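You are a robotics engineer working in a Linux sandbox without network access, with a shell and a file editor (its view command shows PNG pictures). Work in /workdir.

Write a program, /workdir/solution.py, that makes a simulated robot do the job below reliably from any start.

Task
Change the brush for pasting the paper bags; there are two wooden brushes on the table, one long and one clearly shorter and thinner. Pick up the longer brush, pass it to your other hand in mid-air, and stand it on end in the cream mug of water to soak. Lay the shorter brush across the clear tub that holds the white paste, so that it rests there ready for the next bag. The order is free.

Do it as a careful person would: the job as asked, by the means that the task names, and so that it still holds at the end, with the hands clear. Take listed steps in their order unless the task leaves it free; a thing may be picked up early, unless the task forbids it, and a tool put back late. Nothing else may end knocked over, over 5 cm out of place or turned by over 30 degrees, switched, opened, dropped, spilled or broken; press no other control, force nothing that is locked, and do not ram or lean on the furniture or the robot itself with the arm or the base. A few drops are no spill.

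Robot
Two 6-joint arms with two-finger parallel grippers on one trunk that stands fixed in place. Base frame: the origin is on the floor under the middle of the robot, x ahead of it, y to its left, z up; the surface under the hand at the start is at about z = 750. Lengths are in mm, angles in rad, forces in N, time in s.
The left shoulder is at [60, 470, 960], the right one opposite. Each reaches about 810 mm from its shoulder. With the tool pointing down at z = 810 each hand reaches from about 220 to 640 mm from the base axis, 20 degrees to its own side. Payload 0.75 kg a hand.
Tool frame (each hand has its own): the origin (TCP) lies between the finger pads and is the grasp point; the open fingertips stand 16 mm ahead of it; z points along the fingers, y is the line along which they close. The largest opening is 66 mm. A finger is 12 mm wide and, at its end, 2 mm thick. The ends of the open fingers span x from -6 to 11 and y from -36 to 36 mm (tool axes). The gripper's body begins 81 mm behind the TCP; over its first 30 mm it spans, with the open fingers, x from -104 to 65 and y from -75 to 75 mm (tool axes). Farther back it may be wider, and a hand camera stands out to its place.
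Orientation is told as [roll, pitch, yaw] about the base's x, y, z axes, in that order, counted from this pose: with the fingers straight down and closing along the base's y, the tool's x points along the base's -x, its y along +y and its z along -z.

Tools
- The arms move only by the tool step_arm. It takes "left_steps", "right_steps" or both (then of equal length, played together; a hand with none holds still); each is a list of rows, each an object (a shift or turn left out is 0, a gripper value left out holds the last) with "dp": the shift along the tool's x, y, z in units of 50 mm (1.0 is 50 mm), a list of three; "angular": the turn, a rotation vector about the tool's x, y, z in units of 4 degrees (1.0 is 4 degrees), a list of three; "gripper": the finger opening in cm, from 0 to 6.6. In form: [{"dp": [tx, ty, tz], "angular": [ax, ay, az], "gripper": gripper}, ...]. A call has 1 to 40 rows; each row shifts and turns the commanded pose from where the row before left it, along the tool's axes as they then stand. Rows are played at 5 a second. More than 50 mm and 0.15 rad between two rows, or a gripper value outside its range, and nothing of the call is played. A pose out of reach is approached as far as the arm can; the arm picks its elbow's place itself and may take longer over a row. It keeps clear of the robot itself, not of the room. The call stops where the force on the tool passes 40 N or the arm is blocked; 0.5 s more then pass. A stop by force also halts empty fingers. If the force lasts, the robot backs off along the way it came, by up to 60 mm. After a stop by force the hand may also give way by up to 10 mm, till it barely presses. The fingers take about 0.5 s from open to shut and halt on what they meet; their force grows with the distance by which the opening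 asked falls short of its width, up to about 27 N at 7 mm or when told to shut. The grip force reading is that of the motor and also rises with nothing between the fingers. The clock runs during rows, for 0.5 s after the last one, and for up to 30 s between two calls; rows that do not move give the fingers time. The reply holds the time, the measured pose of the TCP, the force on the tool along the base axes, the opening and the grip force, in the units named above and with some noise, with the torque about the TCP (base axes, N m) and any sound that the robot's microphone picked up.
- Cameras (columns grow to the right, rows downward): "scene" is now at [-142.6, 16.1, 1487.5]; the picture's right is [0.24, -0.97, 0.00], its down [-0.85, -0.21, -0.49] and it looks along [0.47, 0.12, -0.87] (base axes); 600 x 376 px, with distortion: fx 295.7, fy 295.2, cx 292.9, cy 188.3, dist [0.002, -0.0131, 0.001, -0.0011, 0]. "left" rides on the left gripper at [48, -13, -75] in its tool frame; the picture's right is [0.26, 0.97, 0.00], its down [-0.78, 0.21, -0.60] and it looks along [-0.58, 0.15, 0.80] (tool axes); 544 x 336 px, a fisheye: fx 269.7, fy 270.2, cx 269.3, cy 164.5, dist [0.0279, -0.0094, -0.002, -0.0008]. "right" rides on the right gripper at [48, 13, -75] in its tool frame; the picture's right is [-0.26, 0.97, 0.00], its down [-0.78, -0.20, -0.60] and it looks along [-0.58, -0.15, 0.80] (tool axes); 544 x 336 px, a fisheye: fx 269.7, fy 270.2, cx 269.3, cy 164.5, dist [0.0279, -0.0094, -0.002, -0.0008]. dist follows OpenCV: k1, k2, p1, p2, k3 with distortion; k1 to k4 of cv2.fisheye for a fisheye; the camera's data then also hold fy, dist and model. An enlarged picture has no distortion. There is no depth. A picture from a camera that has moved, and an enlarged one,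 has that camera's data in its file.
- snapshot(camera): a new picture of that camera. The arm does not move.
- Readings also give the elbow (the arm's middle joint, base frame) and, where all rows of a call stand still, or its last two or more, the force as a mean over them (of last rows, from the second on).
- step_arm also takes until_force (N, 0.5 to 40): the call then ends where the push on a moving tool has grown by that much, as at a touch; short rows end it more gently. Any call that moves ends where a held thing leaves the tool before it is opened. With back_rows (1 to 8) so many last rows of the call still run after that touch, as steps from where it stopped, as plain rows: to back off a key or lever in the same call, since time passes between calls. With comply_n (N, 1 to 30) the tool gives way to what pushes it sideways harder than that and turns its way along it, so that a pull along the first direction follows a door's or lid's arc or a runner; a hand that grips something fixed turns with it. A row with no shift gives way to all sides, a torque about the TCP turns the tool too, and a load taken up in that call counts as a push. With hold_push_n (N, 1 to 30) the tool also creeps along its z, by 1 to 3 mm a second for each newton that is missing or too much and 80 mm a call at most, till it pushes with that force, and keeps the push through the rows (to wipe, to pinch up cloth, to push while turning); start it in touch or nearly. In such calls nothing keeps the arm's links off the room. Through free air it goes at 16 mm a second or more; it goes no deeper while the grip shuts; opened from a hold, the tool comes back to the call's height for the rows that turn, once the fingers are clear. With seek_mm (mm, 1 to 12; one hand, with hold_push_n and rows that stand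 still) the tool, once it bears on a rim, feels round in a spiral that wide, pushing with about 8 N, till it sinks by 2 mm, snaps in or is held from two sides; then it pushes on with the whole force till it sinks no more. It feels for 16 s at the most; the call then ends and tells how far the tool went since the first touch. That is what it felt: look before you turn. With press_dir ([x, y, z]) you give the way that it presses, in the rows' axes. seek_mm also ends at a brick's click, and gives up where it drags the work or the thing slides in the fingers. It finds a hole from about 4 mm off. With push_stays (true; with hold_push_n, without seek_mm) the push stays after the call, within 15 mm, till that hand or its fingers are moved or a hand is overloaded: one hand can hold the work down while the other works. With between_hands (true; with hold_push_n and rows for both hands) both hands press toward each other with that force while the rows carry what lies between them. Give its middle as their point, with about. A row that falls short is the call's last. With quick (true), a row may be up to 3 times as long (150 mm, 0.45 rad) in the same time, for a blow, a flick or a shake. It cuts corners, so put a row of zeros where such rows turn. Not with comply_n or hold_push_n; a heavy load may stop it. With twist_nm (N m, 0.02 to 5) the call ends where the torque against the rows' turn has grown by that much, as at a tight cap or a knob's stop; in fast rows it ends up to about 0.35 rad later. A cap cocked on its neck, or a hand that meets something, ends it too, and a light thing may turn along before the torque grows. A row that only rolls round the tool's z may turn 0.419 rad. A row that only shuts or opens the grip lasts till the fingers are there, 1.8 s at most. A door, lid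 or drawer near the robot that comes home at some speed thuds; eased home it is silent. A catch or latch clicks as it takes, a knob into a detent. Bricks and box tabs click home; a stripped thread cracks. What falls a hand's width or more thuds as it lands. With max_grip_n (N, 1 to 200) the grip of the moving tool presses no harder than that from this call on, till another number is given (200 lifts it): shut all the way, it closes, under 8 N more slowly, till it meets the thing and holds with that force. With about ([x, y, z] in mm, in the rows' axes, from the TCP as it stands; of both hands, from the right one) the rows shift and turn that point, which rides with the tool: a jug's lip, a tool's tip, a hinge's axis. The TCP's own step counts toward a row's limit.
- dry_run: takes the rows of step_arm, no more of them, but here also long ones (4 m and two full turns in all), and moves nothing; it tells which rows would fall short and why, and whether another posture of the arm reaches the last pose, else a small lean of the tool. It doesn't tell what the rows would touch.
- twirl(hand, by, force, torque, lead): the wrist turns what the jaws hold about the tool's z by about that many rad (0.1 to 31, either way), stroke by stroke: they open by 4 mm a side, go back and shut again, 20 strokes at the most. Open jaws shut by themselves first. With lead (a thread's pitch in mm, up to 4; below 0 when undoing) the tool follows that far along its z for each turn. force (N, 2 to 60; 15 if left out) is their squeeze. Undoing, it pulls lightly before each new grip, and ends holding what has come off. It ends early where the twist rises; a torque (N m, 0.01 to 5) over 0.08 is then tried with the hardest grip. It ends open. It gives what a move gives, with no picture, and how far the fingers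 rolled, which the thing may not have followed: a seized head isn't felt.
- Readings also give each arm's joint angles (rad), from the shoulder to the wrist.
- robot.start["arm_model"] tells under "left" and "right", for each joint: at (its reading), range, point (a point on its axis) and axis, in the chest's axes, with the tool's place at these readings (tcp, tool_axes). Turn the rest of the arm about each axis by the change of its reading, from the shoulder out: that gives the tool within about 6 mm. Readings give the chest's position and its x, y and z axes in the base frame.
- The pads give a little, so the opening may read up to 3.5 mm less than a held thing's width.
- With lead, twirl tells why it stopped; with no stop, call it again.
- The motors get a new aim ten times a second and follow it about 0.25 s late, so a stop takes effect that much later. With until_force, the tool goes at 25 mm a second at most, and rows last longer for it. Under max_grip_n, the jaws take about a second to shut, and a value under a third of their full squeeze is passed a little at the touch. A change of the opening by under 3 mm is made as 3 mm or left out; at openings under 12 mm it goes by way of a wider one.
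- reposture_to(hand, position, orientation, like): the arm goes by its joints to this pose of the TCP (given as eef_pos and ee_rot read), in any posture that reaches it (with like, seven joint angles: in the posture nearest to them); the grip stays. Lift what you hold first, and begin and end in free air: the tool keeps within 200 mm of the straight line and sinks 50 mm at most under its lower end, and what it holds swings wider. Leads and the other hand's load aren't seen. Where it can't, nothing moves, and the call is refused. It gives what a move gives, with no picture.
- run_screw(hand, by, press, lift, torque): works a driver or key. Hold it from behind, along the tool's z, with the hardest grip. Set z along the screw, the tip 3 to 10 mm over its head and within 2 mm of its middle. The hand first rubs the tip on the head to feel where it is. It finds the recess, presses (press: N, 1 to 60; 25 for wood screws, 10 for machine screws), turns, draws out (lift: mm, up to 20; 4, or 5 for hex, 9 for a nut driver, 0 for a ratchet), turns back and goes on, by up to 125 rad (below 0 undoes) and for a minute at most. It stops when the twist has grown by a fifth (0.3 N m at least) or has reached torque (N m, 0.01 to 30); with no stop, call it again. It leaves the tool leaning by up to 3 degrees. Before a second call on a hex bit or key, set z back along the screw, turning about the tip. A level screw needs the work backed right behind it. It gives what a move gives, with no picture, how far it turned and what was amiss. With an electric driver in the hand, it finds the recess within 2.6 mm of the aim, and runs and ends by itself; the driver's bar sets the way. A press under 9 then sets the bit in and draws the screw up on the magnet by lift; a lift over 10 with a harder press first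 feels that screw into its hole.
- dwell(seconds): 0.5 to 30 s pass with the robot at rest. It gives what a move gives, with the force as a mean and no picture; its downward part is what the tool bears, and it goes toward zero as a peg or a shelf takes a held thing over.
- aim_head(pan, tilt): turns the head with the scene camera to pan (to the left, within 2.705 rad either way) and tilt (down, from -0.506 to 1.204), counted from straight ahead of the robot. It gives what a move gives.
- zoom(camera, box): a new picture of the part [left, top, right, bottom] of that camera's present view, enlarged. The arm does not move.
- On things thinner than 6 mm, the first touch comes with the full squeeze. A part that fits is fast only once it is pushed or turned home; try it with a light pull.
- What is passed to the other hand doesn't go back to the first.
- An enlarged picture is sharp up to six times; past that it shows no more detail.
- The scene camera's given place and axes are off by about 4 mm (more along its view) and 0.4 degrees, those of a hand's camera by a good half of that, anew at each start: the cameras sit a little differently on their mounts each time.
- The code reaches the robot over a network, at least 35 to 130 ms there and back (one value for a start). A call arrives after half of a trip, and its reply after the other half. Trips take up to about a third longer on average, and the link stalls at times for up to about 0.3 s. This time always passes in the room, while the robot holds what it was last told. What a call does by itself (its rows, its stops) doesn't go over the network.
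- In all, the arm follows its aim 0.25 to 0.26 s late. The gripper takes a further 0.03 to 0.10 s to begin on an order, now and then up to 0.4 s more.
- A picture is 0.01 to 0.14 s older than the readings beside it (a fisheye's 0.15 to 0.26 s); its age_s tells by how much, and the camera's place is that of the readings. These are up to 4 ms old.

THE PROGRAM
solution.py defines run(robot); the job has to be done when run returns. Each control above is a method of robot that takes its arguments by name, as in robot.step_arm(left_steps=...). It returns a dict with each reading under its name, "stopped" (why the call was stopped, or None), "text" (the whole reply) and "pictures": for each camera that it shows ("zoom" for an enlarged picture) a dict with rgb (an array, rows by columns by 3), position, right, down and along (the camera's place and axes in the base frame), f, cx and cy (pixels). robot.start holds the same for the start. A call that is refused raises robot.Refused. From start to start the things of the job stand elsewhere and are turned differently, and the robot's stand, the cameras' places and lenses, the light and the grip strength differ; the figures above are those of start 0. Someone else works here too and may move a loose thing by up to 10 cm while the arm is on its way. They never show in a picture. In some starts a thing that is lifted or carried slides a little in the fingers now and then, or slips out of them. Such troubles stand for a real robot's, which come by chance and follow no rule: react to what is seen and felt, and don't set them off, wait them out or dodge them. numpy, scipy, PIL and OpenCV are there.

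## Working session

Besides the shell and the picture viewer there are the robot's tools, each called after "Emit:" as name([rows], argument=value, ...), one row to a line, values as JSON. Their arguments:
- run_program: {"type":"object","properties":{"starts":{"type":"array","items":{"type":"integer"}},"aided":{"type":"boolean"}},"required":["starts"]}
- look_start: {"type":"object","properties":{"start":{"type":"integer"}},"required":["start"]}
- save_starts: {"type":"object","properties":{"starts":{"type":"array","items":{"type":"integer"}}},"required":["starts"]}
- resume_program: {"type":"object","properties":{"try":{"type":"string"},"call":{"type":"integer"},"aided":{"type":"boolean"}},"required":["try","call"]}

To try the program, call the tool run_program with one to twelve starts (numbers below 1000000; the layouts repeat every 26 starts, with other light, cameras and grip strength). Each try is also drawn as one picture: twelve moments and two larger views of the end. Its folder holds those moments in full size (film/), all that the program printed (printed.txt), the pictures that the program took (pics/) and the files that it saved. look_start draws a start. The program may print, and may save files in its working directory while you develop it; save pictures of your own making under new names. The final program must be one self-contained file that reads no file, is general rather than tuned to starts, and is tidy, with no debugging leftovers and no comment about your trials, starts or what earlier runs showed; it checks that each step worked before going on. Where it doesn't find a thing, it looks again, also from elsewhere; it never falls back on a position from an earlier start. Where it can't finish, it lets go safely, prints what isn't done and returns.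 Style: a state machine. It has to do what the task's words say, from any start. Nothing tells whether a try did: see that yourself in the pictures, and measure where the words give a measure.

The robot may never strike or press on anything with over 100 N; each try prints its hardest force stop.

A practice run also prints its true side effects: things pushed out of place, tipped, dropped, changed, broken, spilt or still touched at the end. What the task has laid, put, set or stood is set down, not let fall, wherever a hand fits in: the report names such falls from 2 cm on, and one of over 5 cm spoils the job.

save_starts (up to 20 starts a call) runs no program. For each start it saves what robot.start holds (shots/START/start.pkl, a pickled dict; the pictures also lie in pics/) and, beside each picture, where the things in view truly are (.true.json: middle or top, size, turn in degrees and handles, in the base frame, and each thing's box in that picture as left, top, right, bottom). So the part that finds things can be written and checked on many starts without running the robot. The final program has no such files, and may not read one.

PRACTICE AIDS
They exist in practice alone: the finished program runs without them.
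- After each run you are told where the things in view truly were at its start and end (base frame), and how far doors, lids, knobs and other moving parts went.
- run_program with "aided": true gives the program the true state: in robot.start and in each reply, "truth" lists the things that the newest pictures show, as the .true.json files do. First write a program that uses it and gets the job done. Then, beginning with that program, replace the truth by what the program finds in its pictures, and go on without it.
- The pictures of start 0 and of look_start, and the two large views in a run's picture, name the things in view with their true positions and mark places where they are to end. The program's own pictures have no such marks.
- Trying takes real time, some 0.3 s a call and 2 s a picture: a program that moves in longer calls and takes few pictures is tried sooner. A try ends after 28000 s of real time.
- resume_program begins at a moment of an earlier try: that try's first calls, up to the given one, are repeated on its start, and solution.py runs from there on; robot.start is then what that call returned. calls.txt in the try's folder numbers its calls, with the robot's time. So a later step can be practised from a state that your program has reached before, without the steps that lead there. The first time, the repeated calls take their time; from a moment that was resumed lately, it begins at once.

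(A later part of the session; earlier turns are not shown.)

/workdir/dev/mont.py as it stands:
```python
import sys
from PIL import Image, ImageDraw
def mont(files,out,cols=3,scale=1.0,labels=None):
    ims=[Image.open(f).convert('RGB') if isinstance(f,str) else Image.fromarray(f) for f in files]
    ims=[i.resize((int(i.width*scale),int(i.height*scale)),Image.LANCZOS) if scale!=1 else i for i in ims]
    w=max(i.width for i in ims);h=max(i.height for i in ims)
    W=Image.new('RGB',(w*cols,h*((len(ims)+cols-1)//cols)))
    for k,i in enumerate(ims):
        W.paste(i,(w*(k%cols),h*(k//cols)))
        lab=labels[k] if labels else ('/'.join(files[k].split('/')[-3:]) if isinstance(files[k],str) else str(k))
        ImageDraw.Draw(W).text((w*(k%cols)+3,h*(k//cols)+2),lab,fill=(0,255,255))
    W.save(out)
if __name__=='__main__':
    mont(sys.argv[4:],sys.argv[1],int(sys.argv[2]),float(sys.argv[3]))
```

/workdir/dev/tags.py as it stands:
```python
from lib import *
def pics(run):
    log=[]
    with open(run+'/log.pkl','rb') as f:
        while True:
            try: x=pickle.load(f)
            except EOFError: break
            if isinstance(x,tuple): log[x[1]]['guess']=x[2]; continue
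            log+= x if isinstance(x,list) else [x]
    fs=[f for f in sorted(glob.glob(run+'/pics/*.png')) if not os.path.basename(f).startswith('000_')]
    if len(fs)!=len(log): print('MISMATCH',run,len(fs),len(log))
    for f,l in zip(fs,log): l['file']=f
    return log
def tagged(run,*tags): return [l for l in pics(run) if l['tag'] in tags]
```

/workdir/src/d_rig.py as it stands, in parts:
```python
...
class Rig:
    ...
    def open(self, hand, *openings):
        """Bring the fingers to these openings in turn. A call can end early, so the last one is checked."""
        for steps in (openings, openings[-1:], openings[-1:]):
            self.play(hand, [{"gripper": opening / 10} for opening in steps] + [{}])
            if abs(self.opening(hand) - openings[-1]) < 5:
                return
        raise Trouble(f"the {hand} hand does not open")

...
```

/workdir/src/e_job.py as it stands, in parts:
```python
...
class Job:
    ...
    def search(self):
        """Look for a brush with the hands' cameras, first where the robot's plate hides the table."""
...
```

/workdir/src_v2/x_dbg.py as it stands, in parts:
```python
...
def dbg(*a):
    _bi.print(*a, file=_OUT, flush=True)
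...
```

```bash
cd /workdir && awk '/STATE pick_narrow/{f=1} f' runs/024_start70/dbg.txt | grep -v 'pic#.*zoom\|mug share\|tub score\|standing score' | head -90 | cut -c1-190
```

```text
STATE pick_narrow t102 cpu13
  plan right cost 1.0+7.8 s 115 z [ 0.  0. -1.]
      t110 r n2 p[ 335.3 -471.3 1079.8] q[ -1 -16 103   1  92  -1] F[ 1  2 -6] w37.8 g0.0 
      t116 r n24 p[351.9 -94.8 854. ] q[  53   31   85   -2   64 -106] F[-11 -14   2] w37.8 g0.0 
      t118 r n5 p[350.3 -85.2 833.9] q[  53   34   85    0   61 -107] F[-5 -7  3] w37.8 g0.0 
    pic#21 right
    measure n43 whole[0 1] misfit 1.6 bias 0.02 d [ 5.7  1.9 -4.4] a [ 0.2 -0.7]
  standoff 65.0 error [-7.   1.  -1.5] moved [-4.7  3.7  4.4]
      t119 r n6 p[343.7 -78.9 801.2] q[  54   37   86    0   56 -106] F[3 5 5] w37.8 g0.0 
      t121 r n4 p[342.3 -83.4 797.5] q[  54   37   86    0   57 -106] F[2 4 5] w37.8 g0.0 
    pic#22 right
    measure n39 whole[0 1] misfit 2.8 bias 0.05 d [-1.7 -2.1  1.2] a [ 0.1 -1. ]
  standoff 28.0 error [1.1 2.1 0.3] moved [-5.5  1.8  3.2]
      t122 r n2 p[341.5 -85.  796. ] q[  54   37   86    0   57 -106] F[-7 -9  2] w25.7 g0.1 
      t124 r n7 p[344.  -83.9 768. ] q[  54   40   87    0   52 -106] F[ 0  1 11] w25.4 g0.1 
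    pic#23 right
    measure n39 whole[0 1] misfit 6.7 bias 0.07 d [-1.5 -1.6  1.4] a [ 0.1 -0.2]
  standoff 0 error [-0.7  3.8  0.3] moved [-6.1  0.3  1.7]
      t126 r n2 p[344.8 -82.1 767.5] q[  54   40   87    0   52 -106] F[ 4  7 11] w8.2 g20.6 
      t129 r n12 p[339.4 -92.  838.6] q[  54   33   85    0   64 -106] F[ -1  -2 -10] w8.2 g21.0 
STATE pass_on t129 cpu17
  plan cost 2.9 s 118
      t137 r n34 p[471.5  -4.7 963.2] q[ 34  37  77  78  53 -14] F[3 3 6] w8.2 g21.1 
    measure n55 whole[1 1] misfit 8.7 bias 0.26 d [-8.3 -4.8 11.5] a [1.9 4.4]
  held mid[469.3  18.5 958.1] yaw3.8 el-1.7 TRUE [478.0, 12.0, 951.0] yaw3.0 el2 foot942.0
      t140 l n2 p[ 337.6  474.8 1081.7] q[  3 -15 102  -2  93   3] F[4 0 2] w65.9 g0.1 
      t143 l n14 p[389.   97.9 991.7] q[-30  13 113 -92  52  30] F[2 1 5] w65.9 g0.1 
      t145 l n6 p[383.1  67.9 976.1] q[-34  17 111 -96  48  31] F[-11   9   2] w65.9 g0.0 
      t146 l n4 p[385.4  66.2 978.5] q[-34  17 110 -95  48  30] F[-10   7  -1] w65.9 g0.0 
    pic#25 left
    measure n49 whole[0 1] misfit 68.7 bias -0.07 d [ -9.9 -11.7   7.6] a [3.7 6.9]
  standoff 65.0 error [ 7.7 10.4  5.8] moved [-10.1  -3.8 -13.3]
      t148 l n5 p[384.1  63.3 972.8] q[-35  18 112 -99  48  39] F[ 2 -2  5] w65.9 g0.1 
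      t150 l n4 p[375.8  62.3 965.9] q[-36  17 113 -99  48  39] F[ 5 -2  4] w65.9 g0.0 
    pic#26 left
    measure n61 whole[0 1] misfit 18.6 bias 0.32 d [-2.9 -0.4  6.2] a [ 0.  -2.9]
  standoff 65.0 error [ 1.9 -0.2  4.1] moved [-13.4  -9.3 -15.8]
      t152 l n6 p[374.3  27.2 948.9] q[ -40   23  108 -102   45   39] F[-10  11   2] w65.9 g0.1 
      t153 l n4 p[376.3  23.8 951.7] q[ -40   23  107 -102   45   39] F[-9 11  3] w65.9 g0.1 
    pic#27 left
    measure n58 whole[0 1] misfit 32.6 bias 0.23 d [-4.5  0.3  1.8] a [ 0.3 -1.3]
  standoff 28.0 error [ 0.3 -0.6  1.7] moved [-13.4 -11.  -16. ]
      t155 l n5 p[377.5  -4.9 941.5] q[ -43   27  103 -105   42   40] F[-9 10  4] w65.9 g0.0 
    pic#28 left
    measure n56 whole[1 1] misfit 61.6 bias 0.38 d [16.   0.8  0.3] a [-0.2  2.6]
  standoff 0 error [-0.1 -1.1 -0.9] moved [-13.4 -11.1 -15.2]
      t157 l n2 p[378.5  -5.3 941.7] q[ -43   27  103 -105   41   40] F[-3  5  3] w3.1 g20.8 
      t159 r n8 p[472.3  -5.9 958.1] q[ 34  37  77  78  52 -14] F[-5 -3  3] w48.0 g0.0 
      t162 r n11 p[477.  -88.6 977.7] q[ 25  29  87  76  60 -17] F[17  9 -5] w48.0 g0.1 
      t166 r n15 p[ 339.3 -472.9 1085.9] q[ -2 -16 102   2  93  -2] F[14  1  5] w48.0 g0.0 
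STATE lay_narrow t166 cpu19
  plan cost 2.0 s 33 grip [ 33.2  -0.  -11.3] [-1.   0.   0.1]
      t171 l n21 p[377.9 102.1 899. ] q[-51  28  81   5  68 -62] F[-11  16  -3] w3.1 g20.7 
    measure n20 whole[0 0] misfit 30.0 bias 0.06 d [-12.2  -4.1   0.2] a [-2.6 -0.2]
  held mid[453.4 121.6 906.9] yaw11.1 el0.1 TRUE [464.0, 116.0, 904.0] yaw11.0 el1 foot897.0
  lay change [11.9 -2.9  2.2] [0.3 5.  2.6]
      t175 l n8 p[391.1  99.4 829.2] q[-49  37  80   1  63 -56] F[-10  11   2] w3.1 g21.2 
      t177 l n8 p[394.3  95.3 810.6] q[-48  39  80   0  60 -55] F[ 3 -4  5] w3.1 g20.5 
      t178 l n4 p[392.4  98.2 804.9] q[-48  39  81   0  59 -55] F[0 2 4] w3.1 g20.9 
  lay error [ 1.4 -0.8  0. ]
    measure n16 whole[0 0] misfit 24.1 bias -0.08 d [-13.1  -4.8   0.2] a [-3.  -0.6]
  held mid[468.  115.8 807. ] yaw9.0 el-4.2 TRUE [480.0, 109.0, 810.0] yaw8.0 el1 foot803.0
      t182 l n6 p[391.5  99.9 802.1] q[-48  39  81   1  59 -55] F[ 2 -1  4] w27.3 g0.0 
      t185 l n10 p[385.5 103.  859.9] q[-49  35  77   1  70 -55] F[-1  1 -9] w27.3 g0.0 
STATE survey t185 cpu19
      t188 l n16 p[ 339.6  473.6 1078.6] q[  2 -16 103  -2  92   2] F[13  0  5] w27.3 g0.1 
    handle 1 narrow brush n65 whole[1 1] tufts[0. 1.] misfit 6.0 bias 0.09 mid[478.8 118.4 811. ] yaw9.0 el0.0
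  mug [ 520.1 -100.   845. ] 9 TRUE [521.0, -126.0, 797.0] yaw-82.0 foot750.0
  tub [477.7 119.4 806. ] 99 TRUE [478.0, 114.0, 778.0] yaw-81.0 foot750.0
  long mid[ 575.5 -132.   898.4] yaw150.0 el-56.0 TRUE [574.0, -141.0, 898.0] yaw148.0 el55 foot754.0
  narrow mid[478.8 118.4 811. ] yaw9.0 el0.0 TRUE [480.0, 110.0, 810.0] yaw8.0 el2 foot802.0
```

```bash
cd /workdir && cat > dev/grasps.py <<'E'
import sys,re,glob
for r in sorted(glob.glob('/workdir/runs/0[12][0-9]_*')):
    if int(r.split('/')[-1][:3])<int(sys.argv[1]): continue
    try: L=[l.rstrip() for l in open(r+'/dbg.txt')]
    except: continue
    st='';plan=''
    for i,l in enumerate(L):
        if l.startswith('STATE'): st=l.split()[1]
        if l.startswith('  plan'): plan=l[7:]
        if l.startswith('  standoff 0') and i+1<len(L):
            m=re.search(r'p\[.*?([\d.]+) *\] .*F\[ *(-?\d+) +(-?\d+) +(-?\d+)\] w([\d.]+) g([\d.]+)',L[i+1])
            if m and float(m[5])<15:
                prev=[x for x in L[max(0,i-4):i] if ' F[' in x][-1]
                pm=re.search(r'p\[.*?([\d.]+) *\] .*F\[ *(-?\d+) +(-?\d+) +(-?\d+)\] w([\d.]+) g([\d.]+)',prev)
                if st==sys.argv[2]: print(r.split('/')[-1],st,'z',pm[1],'Fz',pm[4],'g',pm[6],'| z',m[1],'w',m[5],'g',m[6],'|',l[13:42],'|',plan[-32:])
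E
python3 dev/grasps.py 19 pick_narrow; python3 dev/grasps.py 21 pass_on | cut -c1-100
```

```text
019_start1 pick_narrow z 769.3 Fz 21 g 0.0 | z 767.7 w 8.4 g 31.6 | error [ 5.4 -2.3  0.7] moved  | 1.9+0.9 s 135 z [-0.1 -0.3 -1. ]
019_start19 pick_narrow z 770.1 Fz 17 g 0.0 | z 769.3 w 8.5 g 33.0 | error [ 0.  -1.3 -0.8] moved  | 1.1+1.0 s 135 z [ 0.1  0.  -1. ]
019_start2 pick_narrow z 769.3 Fz 17 g 0.1 | z 768.6 w 8.4 g 31.8 | error [ 0.9 -0.6  2.5] moved  | 1.1+0.9 s 135 z [-0.1  0.  -1. ]
019_start24 pick_narrow z 777. Fz 11 g 0.1 | z 772.3 w 0.0 g 26.1 | error [-2.3  8.8  2.7] moved  | 1.9+3.6 s 135 z [ 0.4 -0.4 -0.8]
019_start24 pick_narrow z 777.1 Fz 15 g 0.0 | z 768.5 w 8.5 g 32.6 | error [-2.7  9.5  3. ] moved  | 4.2+3.8 s 145 z [ 0.4 -0.4 -0.8]
019_start6 pick_narrow z 766.2 Fz 20 g 0.1 | z 764.7 w 8.5 g 22.2 | error [-0.5 -5.5  0.6] moved  | 1.1+0.9 s 135 z [-0.1 -0.  -1. ]
019_start9 pick_narrow z 767.6 Fz 21 g 0.1 | z 767. w 8.6 g 22.7 | error [-0.2 -2.9 -2.3] moved  | st 1.0+0.9 s 135 z [ 0.  0. -1.]
020_start24 pick_narrow z 771.7 Fz 14 g 1.6 | z 768.3 w 8.2 g 32.5 | error [1.2 2.3 3.2] moved [   | 3.0+3.3 s 135 z [ 0.1 -0.4 -0.9]
020_start33 pick_narrow z 769. Fz 9 g 0.1 | z 768.9 w 8.5 g 32.9 | error [ 1.5 -0.  -0. ] moved  | 1.4+2.5 s 135 z [ 0.1 -0.2 -1. ]
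020_start34 pick_narrow z 768.4 Fz 14 g 0.0 | z 767.1 w 7.8 g 28.2 | error [-3.8 -1.2  0.4] moved  | 2.8+1.7 s 115 z [-0.1 -0.3 -1. ]
020_start36 pick_narrow z 767.5 Fz 12 g 1.9 | z 766.8 w 8.5 g 33.2 | error [-0.2  0.9  0.4] moved  | 1.1+1.1 s 135 z [ 0.1 -0.  -1. ]
020_start37 pick_narrow z 770.6 Fz 16 g 0.1 | z 768.2 w 8.2 g 33.3 | error [-0.7  1.9 -0.6] moved  | 2.2+0.9 s 135 z [-0.2 -0.  -1. ]
020_start39 pick_narrow z 766.5 Fz 13 g 0.1 | z 766.1 w 8.6 g 32.6 | error [-0.7 -0.  -3. ] moved  | st 1.7+1.6 s 135 z [ 0.  0. -1.]
020_start40 pick_narrow z 767.3 Fz 17 g 0.0 | z 766.5 w 8.5 g 33.0 | error [ 0.6 -0.   0.1] moved  | 1.1+0.9 s 135 z [-0.1  0.  -1. ]
020_start41 pick_narrow z 765.4 Fz 13 g 0.1 | z 765.4 w 8.6 g 26.0 | error [ 0.9  0.1 -2.1] moved  | st 1.0+3.8 s 135 z [ 0.  0. -1.]
020_start42 pick_narrow z 761.7 Fz 10 g 1.1 | z 760.5 w 8.3 g 33.3 | error [-0.9  4.5  0.8] moved  | 3.0+1.7 s 135 z [-0.1 -0.5 -0.9]
020_start43 pick_narrow z 765.4 Fz 12 g 0.4 | z 765.4 w 8.5 g 32.9 | error [-0.7 -0.1 -0. ] moved  | st 1.0+1.1 s 135 z [ 0.  0. -1.]
021_start19 pick_narrow z 802.7 Fz 5 g 0.0 | z 802.3 w 0.0 g 25.8 | error [ 2.2  0.5 36.2] moved  |  6.3+2.4 s 65 z [-0.4  0.2 -0.9]
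021_start19 pick_narrow z 805.9 Fz 5 g 0.1 | z 805.7 w 0.0 g 26.0 | error [-0.5 -2.  32.5] moved  |  7.2+1.6 s 55 z [-0.4  0.2 -0.9]
021_start19 pick_narrow z 771.1 Fz 6 g 0.1 | z 770.4 w 0.0 g 25.8 | error [ 2.3 -2.8 14.2] moved  | 4.2+8.8 s 135 z [-0.3  0.2 -0.9]
021_start24 pick_narrow z 774.8 Fz 12 g 1.0 | z 768.8 w 6.8 g 33.2 | error [-0.3  5.4  2. ] moved  |  5.4+3.5 s 55 z [ 0.2 -0.4 -0.9]
021_start34 pick_narrow z 768.1 Fz 5 g 0.0 | z 766.6 w 6.5 g 28.0 | error [ 1.5 -1.6 -2.3] moved  |  1.1+1.8 s 45 z [-0.1  0.  -1. ]
021_start41 pick_narrow z 765.8 Fz 14 g 0.1 | z 765.5 w 6.5 g 25.9 | error [ 0.6 -0.3 -0.1] moved  | ost 1.0+2.1 s 45 z [ 0.  0. -1.]
021_start42 pick_narrow z 768.5 Fz 32 g 0.1 | z 767.6 w 6.5 g 33.4 | error [0.4 3.  3. ] moved [ 1 |  1.2+2.3 s 45 z [-0.1  0.  -1. ]
021_start43 pick_narrow z 765.7 Fz 17 g 3.0 | z 765.5 w 6.5 g 32.6 | error [ 0.6 -0.1  0.3] moved  | ost 1.0+1.6 s 45 z [ 0.  0. -1.]
023_start19 pick_narrow z 773.4 Fz 19 g 0.0 | z 770.3 w 6.7 g 33.2 | error [ 1.1 -2.8  1.9] moved  |  4.0+1.5 s 55 z [-0.3 -0.  -0.9]
023_start43 pick_narrow z 765.5 Fz 13 g 1.6 | z 765.7 w 6.5 g 33.2 | error [ 1.3 -0.4 -0.6] moved  | ost 1.0+1.6 s 45 z [ 0.  0. -1.]
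023_start45 pick_narrow z 771.1 Fz 18 g 0.1 | z 769.8 w 6.2 g 31.0 | error [ 1.7 -2.9 -0.8] moved  |  1.9+1.5 s 45 z [-0.2  0.2 -1. ]
023_start50 pick_narrow z 772.3 Fz 15 g 1.4 | z 768.8 w 6.7 g 32.3 | error [-0.2  6.6  4.6] moved  |  5.4+3.8 s 55 z [ 0.2 -0.4 -0.9]
024_start52 pick_narrow z 767.7 Fz 5 g 0.0 | z 769.1 w 0.0 g 18.1 | error [-0.3 -4.4  0.9] moved  | ost 1.0+1.8 s 45 z [ 0.  0. -1.]
024_start52 pick_narrow z 767.2 Fz 5 g 0.0 | z 766.8 w 5.6 g 25.9 | error [-1.6  3.7 -2.8] moved  | ost 1.7+1.7 s 45 z [ 0.  0. -1.]
024_start52 pick_narrow z 761.9 Fz 28 g 5.2 | z 761.5 w 6.9 g 26.3 | error [ 0.1 -5.2  5.1] moved  |  3.7+2.8 s 65 z [-0.2 -0.5 -0.9]
024_start52 pick_narrow z 764.2 Fz 14 g 2.4 | z 763.3 w 6.6 g 26.2 | error [ 2.6 -2.4  2. ] moved  |  4.0+2.0 s 55 z [ 0.2  0.2 -1. ]
024_start53 pick_narrow z 764.9 Fz 16 g 0.0 | z 764.2 w 6.5 g 25.0 | error [ 0.4  4.5 -0.7] moved  |  1.1+2.0 s 45 z [-0.1 -0.  -1. ]
024_start54 pick_narrow z 767.7 Fz 20 g 1.5 | z 767.6 w 6.6 g 33.0 | error [-0.2  0.7  2.9] moved  | ost 1.0+1.1 s 45 z [ 0.  0. -1.]
024_start55 pick_narrow z 766.6 Fz 5 g 0.0 | z 766.4 w 7.0 g 25.1 | error [ 1.  -0.2 -5.8] moved  | ost 1.7+0.8 s 45 z [ 0.  0. -1.]
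024_start60 pick_narrow z 766.5 Fz 10 g 0.0 | z 765.7 w 6.5 g 27.2 | error [ 1.5 -3.3 -2.1] moved  |  1.2+1.8 s 45 z [-0.1  0.  -1. ]
024_start61 pick_narrow z 769.7 Fz 32 g 0.7 | z 768.6 w 7.0 g 25.2 | error [ 3.  -1.2 -0.6] moved  |  2.5+2.4 s 65 z [-0.3 -0.1 -1. ]
024_start70 pick_narrow z 768. Fz 11 g 0.1 | z 767.5 w 8.2 g 20.6 | error [-0.7  3.8  0.3] moved  | st 1.0+7.8 s 115 z [ 0.  0. -1.]
024_start76 pick_narrow z 768.9 Fz 10 g 0.1 | z 768.7 w 8.0 g 33.3 | error [-2.8 -0.1 -1.6] moved  | 1.4+8.4 s 115 z [ 0.1  0.2 -1. ]
021_start19 pass_on z 947.4 Fz -8 g 0.1 | z 948.3 w 6.7 g 33.0 | error [-0.2  4.   1.3] moved  | cos
021_start24 pass_on z 931.3 Fz 5 g 0.0 | z 932.3 w 6.1 g 33.0 | error [-0.8  2.9 -2.5] moved  | cost
021_start34 pass_on z 965.7 Fz 5 g 0.0 | z 965.9 w 7.0 g 27.7 | error [1.  2.4 1.4] moved [12 | cost
021_start41 pass_on z 920.4 Fz 6 g 0.0 | z 919.5 w 6.8 g 25.6 | error [0.3 1.6 2.9] moved [-4 | cost
021_start42 pass_on z 931.5 Fz -1 g 0.1 | z 932. w 6.6 g 33.0 | error [0.8 4.2 3.3] moved [16 | cost
021_start43 pass_on z 959.4 Fz -2 g 0.2 | z 959.2 w 6.2 g 33.5 | error [-0.2 -3.3  5.7] moved  | cos
023_start19 pass_on z 947.8 Fz -8 g 0.0 | z 948.5 w 6.7 g 33.0 | error [0.7 1.7 1. ] moved [ - | cos
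023_start43 pass_on z 955.2 Fz 4 g 0.0 | z 953.7 w 5.0 g 33.4 | error [ 0.2 -0.8  1. ] moved  | cost
023_start45 pass_on z 954.2 Fz -8 g 0.0 | z 953.3 w 7.4 g 30.9 | error [0.5 1.6 2.7] moved [-5 | cos
023_start50 pass_on z 933.8 Fz 5 g 0.1 | z 932.8 w 6.2 g 31.7 | error [ 0.8  1.6 -2.4] moved  | cost
024_start52 pass_on z 932.6 Fz 5 g 0.1 | z 931.2 w 6.6 g 26.0 | error [0.3 1.5 0.2] moved [-2 | cost
024_start53 pass_on z 967.1 Fz -8 g 0.0 | z 967.8 w 6.3 g 25.4 | error [-0.3  2.1 -1.5] moved  | cos
024_start54 pass_on z 981. Fz -8 g 0.1 | z 980.9 w 6.6 g 33.2 | error [0.3 1.  1.5] moved [ 1 | cost
024_start55 pass_on z 952.3 Fz 4 g 0.0 | z 951.5 w 7.0 g 24.1 | error [0.4 0.6 3.4] moved [   | cost
024_start60 pass_on z 969.1 Fz -9 g 0.0 | z 970.6 w 6.5 g 26.9 | error [ 0.7  5.4 -0.5] moved  | cos
024_start61 pass_on z 938. Fz -5 g 0.2 | z 938.9 w 6.6 g 25.0 | error [ 0.2  1.3 -0.1] moved  | cost
024_start70 pass_on z 980.3 Fz -7 g 0.0 | z 980.3 w 5.9 g 20.6 | error [ 1.5 -1.8  1.4] moved  | cos
024_start70 pass_on z 941.5 Fz 4 g 0.0 | z 941.7 w 3.1 g 20.8 | error [-0.1 -1.1 -0.9] moved  | cost
024_start76 pass_on z 935. Fz 5 g 0.1 | z 934.5 w 6.3 g 33.3 | error [ 0.1  1.2 -1.5] moved  | cost 
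024_start76 pass_on z 944.4 Fz 3 g 0.1 | z 944.4 w 2.5 g 33.1 | error [ 1.2 -1.2 -0.4] moved  | cost
```

```bash
cd /workdir && grep -n 'STATE\|plan \|lay \|held\|standoff 0' runs/020_start43/dbg.txt | cut -c1-170; awk '/STATE lay_narrow/{f=1} f' runs/020_start43/dbg.txt | grep ' F\[' | cut -c1-120; cat dev/plantest.py; cat dev/env.py
```

```text
1:STATE survey t0 cpu1
19:STATE pick_long t6 cpu5
20:  plan left cost 1.1+0.0 s 45 z [ 0.1 -0.1 -1. ]
35:  standoff 0 error [-0.2 -1.5  1.7] moved [ 6.4 -4.3 -0.9]
38:STATE pass_on t31 cpu7
39:  plan cost 3.0 s 48
43:  held mid[537.6 -67.3 958.5] yaw12.9 el2.0 TRUE [540.0, -68.0, 964.0] yaw13.0 el5 foot944.0
58:  standoff 0 error [-0.7 -2.5  4.2] moved [-2.6  6.4  0.2]
63:STATE stand_long t60 cpu8
64:  plan cost 1.1 s 112
72:  held mid[ 600.3 -130.8 1073.6] yaw135.7 el-64.1 TRUE [601.0, -130.0, 1069.0] yaw137.0 el63 foot913.0
83:  held mid[ 603.2 -123.  1020.6] yaw137.3 el-62.8 TRUE [604.0, -122.0, 1014.0] yaw137.0 el63 foot858.0
94:  held mid[ 591.1 -107.6  910.6] yaw138.3 el-62.8 TRUE [594.0, -109.0, 911.0] yaw138.0 el63 foot754.0
99:STATE survey t96 cpu11
114:STATE pick_narrow t102 cpu14
115:  plan left cost 1.0+1.1 s 135 z [ 0.  0. -1.]
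130:  standoff 0 error [-0.7 -0.1 -0. ] moved [ 3.6 -1.  -0.6]
133:STATE lay_narrow t125 cpu16
134:  plan cost 1.2 s 134 grip [134.3   0.   15.3] [-1. -0. -0.]
140:  held mid[511.8 165.1 876.1] yaw3.2 el-0.6 TRUE [517.0, 165.0, 876.0] yaw3.0 el1 foot868.0
141:  lay change [ 2.1 -0.4 -0.2] [ 0.2 -0.4 -3.2]
145:  lay error [ 0.  -0.9 -1.8]
149:  held mid[512.5 162.3 808.9] yaw6.2 el0.1 TRUE [517.0, 162.0, 809.0] yaw6.0 el1 foot803.0
152:STATE survey t146 cpu17
      t130 l n24 p[523.4 163.5 922.4] q[-31  40  56  -8  79 -35] F[-22  13  -5] w8.5 g33.2 
      t132 l n6 p[524.5 166.7 886.7] q[-31  43  57  -7  77 -35] F[-19  12  -2] w8.5 g33.6 
      t136 l n7 p[525.8 164.8 843.5] q[-31  46  61  -7  70 -37] F[0 0 6] w8.5 g32.6 
      t138 l n4 p[524.5 164.9 837.7] q[-31  46  62  -8  69 -37] F[-2  2  3] w8.5 g32.9 
      t140 l n8 p[524.8 164.8 819.6] q[-31  47  63  -8  66 -37] F[-3  1  8] w8.5 g33.0 
      t143 l n5 p[524.1 166.5 814.9] q[-31  47  63  -8  66 -37] F[-7  4  3] w24.2 g0.1 
      t146 l n10 p[520.3 168.2 870.4] q[-31  45  57  -7  77 -39] F[-2  1 -9] w24.2 g0.0 
      t149 l n15 p[ 339.6  471.8 1084.4] q[  2 -16 102  -2  92   2] F[13 -1  6] w24.2 g0.0 
from env import *
import sys
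for f in('d_rig','e_job'): exec(compile(open(f'/workdir/src/{f}.py').read(),f,'exec'))
class R:
    def __init__(s,n): s.start=pickle.load(open(f'/workdir/shots/{n}/start.pkl','rb'))
EYE=np.array([-133.5,0,1495.])
def job(n):
    j=Job(R(n)); T=true_of(truth(n)); j.mug=place(T['mug']); j.tub=T['tub']
    j.handle_ways=np.array([axis_of(T['mug']),unit((j.mug-EYE)*[1,1,0])]); j.lying={LONG:T['long'],NARROW:T['narrow']}; return j
el=lambda q:round(solve_joints(q.hand,q.pose)[2]/DEG)
def chain(j):
    t=time.time(); pl=j.plan_long()
    if pl is None: return 'NO LONG',np.inf
    p,st=pl
    del j.lying[LONG]
    spot=(place(j.tub)+j.mug)/2
    o,k=plan_meeting(p.hand,LONG,p.grip,solve_joints(p.hand,p.pose),spot,j.obstacles(),[])
    S=plan_stand(k.hand,k.grip,j.mug,j.obstacles(),[],solve_joints(k.hand,k.pose),j.room_for_narrow())
    j.standing=in_mug(j.mug,-unit(axis_of(S.pose@S.grip)*[1,1,0]),RESTING_LEAN)
    pn=j.plan_narrow()
    if pn is None: return 'NO NARROW',np.inf
    a,b=pn; x=''
    if a.hand!=b.hand:
        del j.lying[NARROW]
        o2,k2=plan_meeting(a.hand,NARROW,a.grip,solve_joints(a.hand,a.pose),spot,j.obstacles(),[]); x=f'meet {o2.cost:.1f} direct {j.lay_directly(a.hand,a.grip,j.obstacles()).cost:.1f}'
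    return f'pick {p.hand[0]} {p.cost:.1f} s{held_at(p.grip):.0f} e{el(p)} meet {o.cost:.1f} stand {S.cost:.1f} e{el(S)} narrow {a.hand[0]} {a.cost:.1f} s{held_at(a.grip):.0f} e{el(a)} lay {b.hand[0]} {b.cost:.1f} e{el(b)} {x} {time.time()-t:.1f}s', max(p.cost,o.cost,S.cost,a.cost,b.cost)
def one(a):
    n,seed=a; r=np.random.default_rng(seed*100+n); j=job(n); what='-'; d=np.zeros(3)
    if seed:
        what=['narrow','narrow','mug','tub'][seed%4]
        for _ in range(50):
            j=job(n); d=heading(np.array(r.uniform(0,7)))*r.uniform(60,100)
            if what=='narrow':
                b=j.lying[NARROW]; c=along(b,124); j.lying[NARROW]=shift(c+d)@turn(Z,r.uniform(-.3,.3))@shift(-c)@b
            elif what=='mug': j.mug=j.mug+d
            else: j.tub=shift(d)@j.tub; j.lying[LONG]=shift(d)@j.lying[LONG]
            P=along(j.lying[NARROW],np.linspace(0,248,20))
            if beyond_rim(j.tub,P).min()>15 and np.linalg.norm((P-j.mug)[:,:2],axis=1).min()>60 and beyond_rim(j.tub,j.mug)>60 and P[:,0].mean()>190 and j.mug[0]>225: break
    s,c=chain(j); return n,what,d[:2].round(),s,c
if __name__=='__main__':
    from multiprocessing import Pool
    seeds=[int(x) for x in sys.argv[2:]]
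    with Pool(os.cpu_count()) as P: res=P.map(one,[(n,s) for s in seeds for n in range(26)])
    for r in res:
        if r[-1]>float(sys.argv[1]): print(*r[:-1])
    print(len(res))
from tags import *
import time
np.set_printoptions(precision=1,suppress=True,linewidth=200)
for f in ('a_base','b_view','b_find','c_plan'):
    if os.path.exists(f'/workdir/src/{f}.py'): exec(compile(open(f'/workdir/src/{f}.py').read(),f,'exec'))
OLD=['/workdir/runs/'+r for r in ['007_start0','008_start3','008_start9','008_start12','008_start15','008_start19','008_start24']]
def cast(run,cam): return colour_cast(load(f'{run}/pics/000_{cam}.png')['rgb'])
def view_of(run,l): return View(load(l['file']),cast(run,l.get('hand','scene')))
def survey_of(run): return View(stitched([load(l['file']) for l in tagged(run,'tile')]),cast(run,'scene'))
def true_of(things):
    T={t['name']:t for t in things}; o={}
    for n,k,key in(('paste brush',LONG,'long'),('narrow brush',NARROW,'narrow')):
        if n in T:
            u=heading(np.array(T[n]['yaw']*DEG)); o[key]=frame(np.array(T[n]['centre'])-u*k.length/2,u)
    if 'mug' in T:
        u=heading(np.array(T['mug']['yaw']*DEG)); c=np.array(T['mug']['centre'])-19*u; c[2]=MUG_RIM; o['mug']=frame(c,u,Z)
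    if 'paste tub' in T:
        t=np.array(T['paste tub']['centre']); t[2]=TUB_RIM; o['tub']=frame(t,heading(np.array(T['paste tub']['yaw']*DEG)),Z)
    return o
def u8(a): return np.clip(a,0,255).astype(np.uint8)
def poly(im,v,P,col=(0,255,0)):
    p=v.pixels(np.array(P))
    if np.abs(p).max()<1e4: cv2.polylines(im,[np.int32(p*16)],False,col,1,cv2.LINE_AA,4)
def dbg(*a): print(*a,end=' ')
DBG={}
def dbg(*a): print(*a)
def dbg_brush(b, kind):
    u = axis_of(b)
    return f"mid{along(b, kind.length/2)} yaw{np.degrees(np.arctan2(u[1],u[0])):.1f} el{np.degrees(np.arcsin(u[2])):.1f}"
def tcp_of(l,h=None):
    h=h or l['hand']; r=l['reading']
    return pose_of(Rotation.from_euler('xyz',r[h+'_ee_rot']).as_matrix()@TOOL_DOWN,r[h+'_eef_pos'])
def show_fit(v,kind,b,tr):
    im=u8(v.rgb).copy()
    if tr is not None:
        for p in v.pixels(tr.eye+tr.sides.reshape(-1,3)*100): cv2.circle(im,np.int32(p*16).tolist(),10,(0,0,255),-1,cv2.LINE_AA,4)
        for p,w in zip(v.pixels(v.eye+tr.ends*100),tr.whole): cv2.circle(im,np.int32(p).tolist(),5,(0,255,0) if w else (255,0,0),1)
    if b is not None: poly(im,v,along(b,np.linspace(0,kind.length,30)))
    return im
def dbg_guess(*a): pass
```

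```bash
cd /workdir && ls runs/024_start70/pics | grep png | tr '\n' ' '; python3 dev/mont.py /tmp/m.png 2 1.3 $(ls runs/024_start70/pics/*.png | sed -n '25,27p;33,33p')
```

```text
000_left.png 000_right.png 000_scene.png 005_zoom.png 006_zoom.png 007_zoom.png 008_zoom.png 014_left.png 016_left.png 018_left.png 025_zoom.png 032_right.png 036_right.png 038_right.png 048_zoom.png 050_zoom.png 055_zoom.png 058_zoom.png 062_zoom.png 064_zoom.png 071_zoom.png 072_zoom.png 073_zoom.png 074_zoom.png 080_right.png 083_right.png 087_right.png 093_zoom.png 099_left.png 102_left.png 106_left.png 108_left.png 117_zoom.png 122_zoom.png 128_zoom.png 129_zoom.png 130_zoom.png 131_zoom.png 
```

```bash
cd /workdir && python3 dev/mont.py /tmp/m.png 2 1.3 runs/024_start70/pics/{083_right,087_right,093_zoom,108_left,117_zoom,122_zoom}.png
```

```text
(no output)
```

View /tmp/m.png

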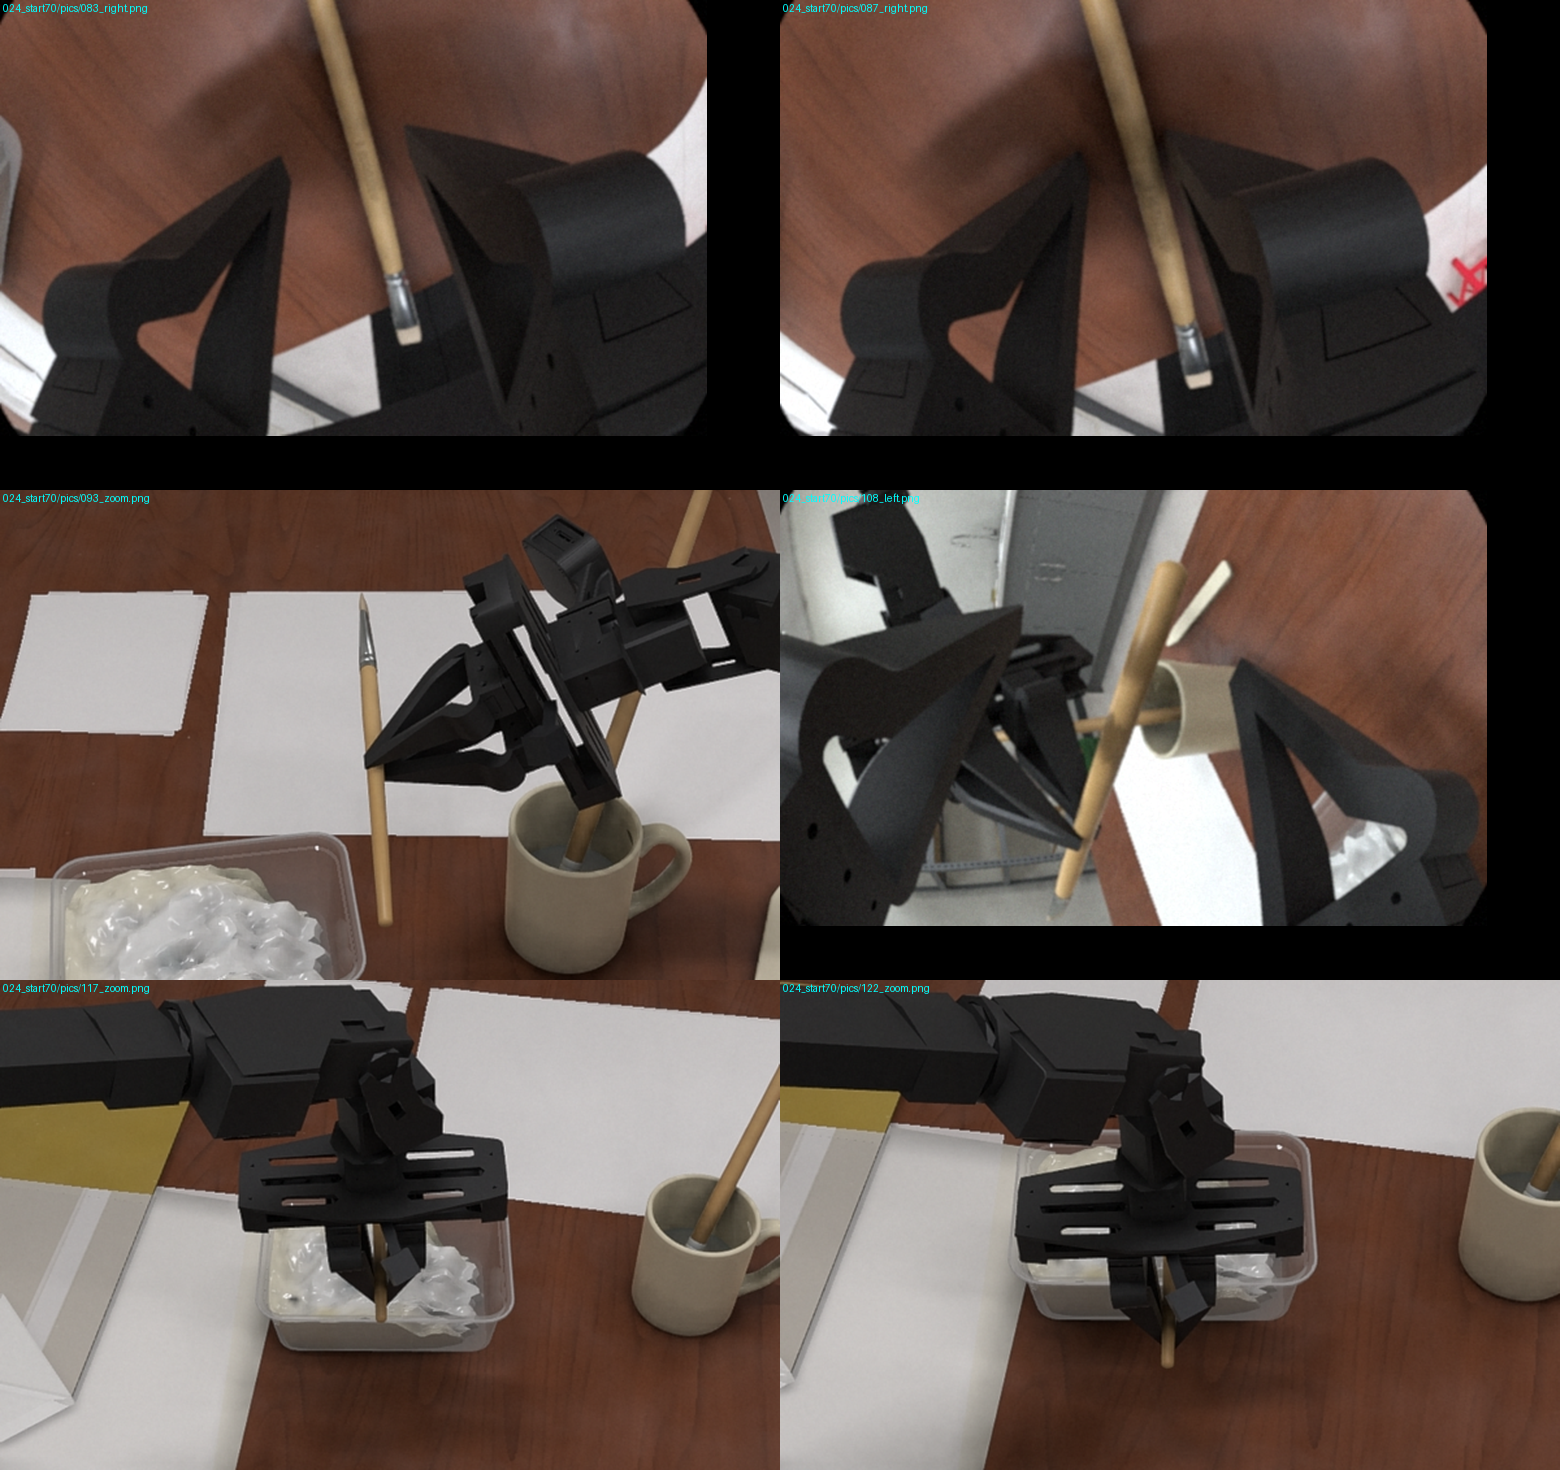

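```bash
cd /workdir && cp -r src src_v3 && cat dev/ed.py && python3 - <<'E'
import sys; sys.path.insert(0,'dev')
from ed import *
import inspect
print(inspect.signature(sub), inspect.signature(block))
E
grep -n 'takers\|PASS_COST\|best_grip\|extra_cost\|may_touch' src/[a-e]_[bvfprj]*.py | cut -c1-170
```

```text
def sub(p, *pairs):
    p='/workdir/src/'+p; s=open(p).read()
    for a,b in pairs:
        assert s.count(a)==1, (p, s.count(a), a)
        s=s.replace(a,b)
    open(p,'w').write(s)
def block(p,start,end,new):
    p='/workdir/src/'+p; s=open(p).read(); a=s.index(start); b=s.index(end,a); open(p,'w').write(s[:a]+new+s[b:])
(p, *pairs) (p, start, end, new)
src/a_base.py:36:    best_grip: float  # for putting it in its place
src/c_plan.py:9:PASS_COST = 6.0
src/c_plan.py:90:    s = s + GRIP_SPACING if s < 0.45 * kind.wood else min(s - GRIP_SPACING, kind.best_grip)
src/c_plan.py:155:def plan_lay(hand, grip, tub, obstacles, tried=(), extra_cost=0.0):
src/c_plan.py:168:    return cheapest(hand, poses, grip, costs + extra_cost)
src/d_rig.py:29:    def play(self, hand, rows, may_touch=False):
src/d_rig.py:38:        if self.reading["stopped"] and not may_touch:
src/d_rig.py:61:    def follow(self, hand, poses, pace, may_touch=False):
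src/d_rig.py:75:                         for a, b in zip(stops, stops[1:])] + [{}], may_touch)
src/d_rig.py:79:    def move(self, hand, goal, pace, may_touch=False):
src/d_rig.py:80:        self.follow(hand, [self.pose(hand), goal], pace, may_touch)
src/e_job.py:41:        self.takers = {}  # by kind: the hand that a brush has been passed to
src/e_job.py:65:            ("the long brush has not been passed to the other hand", LONG in self.takers),
src/e_job.py:90:        if LONG in self.takers:
src/e_job.py:91:            plans = self.pick_plans(LONG, [self.takers[LONG]], LONG.best_grip,
src/e_job.py:95:        return self.pick_plans(LONG, HANDS, LONG.best_grip - GRIP_SPACING, lambda hand, grip, obstacles: plan_stand(
src/e_job.py:102:        return plan_lay(OTHER[hand], receiving_grip(NARROW, grip), self.tub, obstacles, extra_cost=PASS_COST)
src/e_job.py:106:        return min(self.pick_plans(NARROW, HANDS, NARROW.best_grip, self.lay_directly),
src/e_job.py:107:                   self.pick_plans(NARROW, HANDS, NARROW.best_grip + GRIP_SPACING, self.lay_after_passing),
src/e_job.py:168:                    rig.move(hand, raised(pose, -6), 10.0, may_touch=True)
src/e_job.py:212:        if kind is NARROW or self.takers.get(kind) != hand:
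src/e_job.py:213:            self.takers.pop(kind, None)
src/e_job.py:250:                return self.stand_long if kind in self.takers else self.pass_on
src/e_job.py:252:            return self.lay_narrow if kind in self.takers or direct.cost <= passed.cost else self.pass_on
src/e_job.py:316:        self.takers[kind], self.way_out = taker, (giver, backed_off(rig.pose(giver), 90))
```

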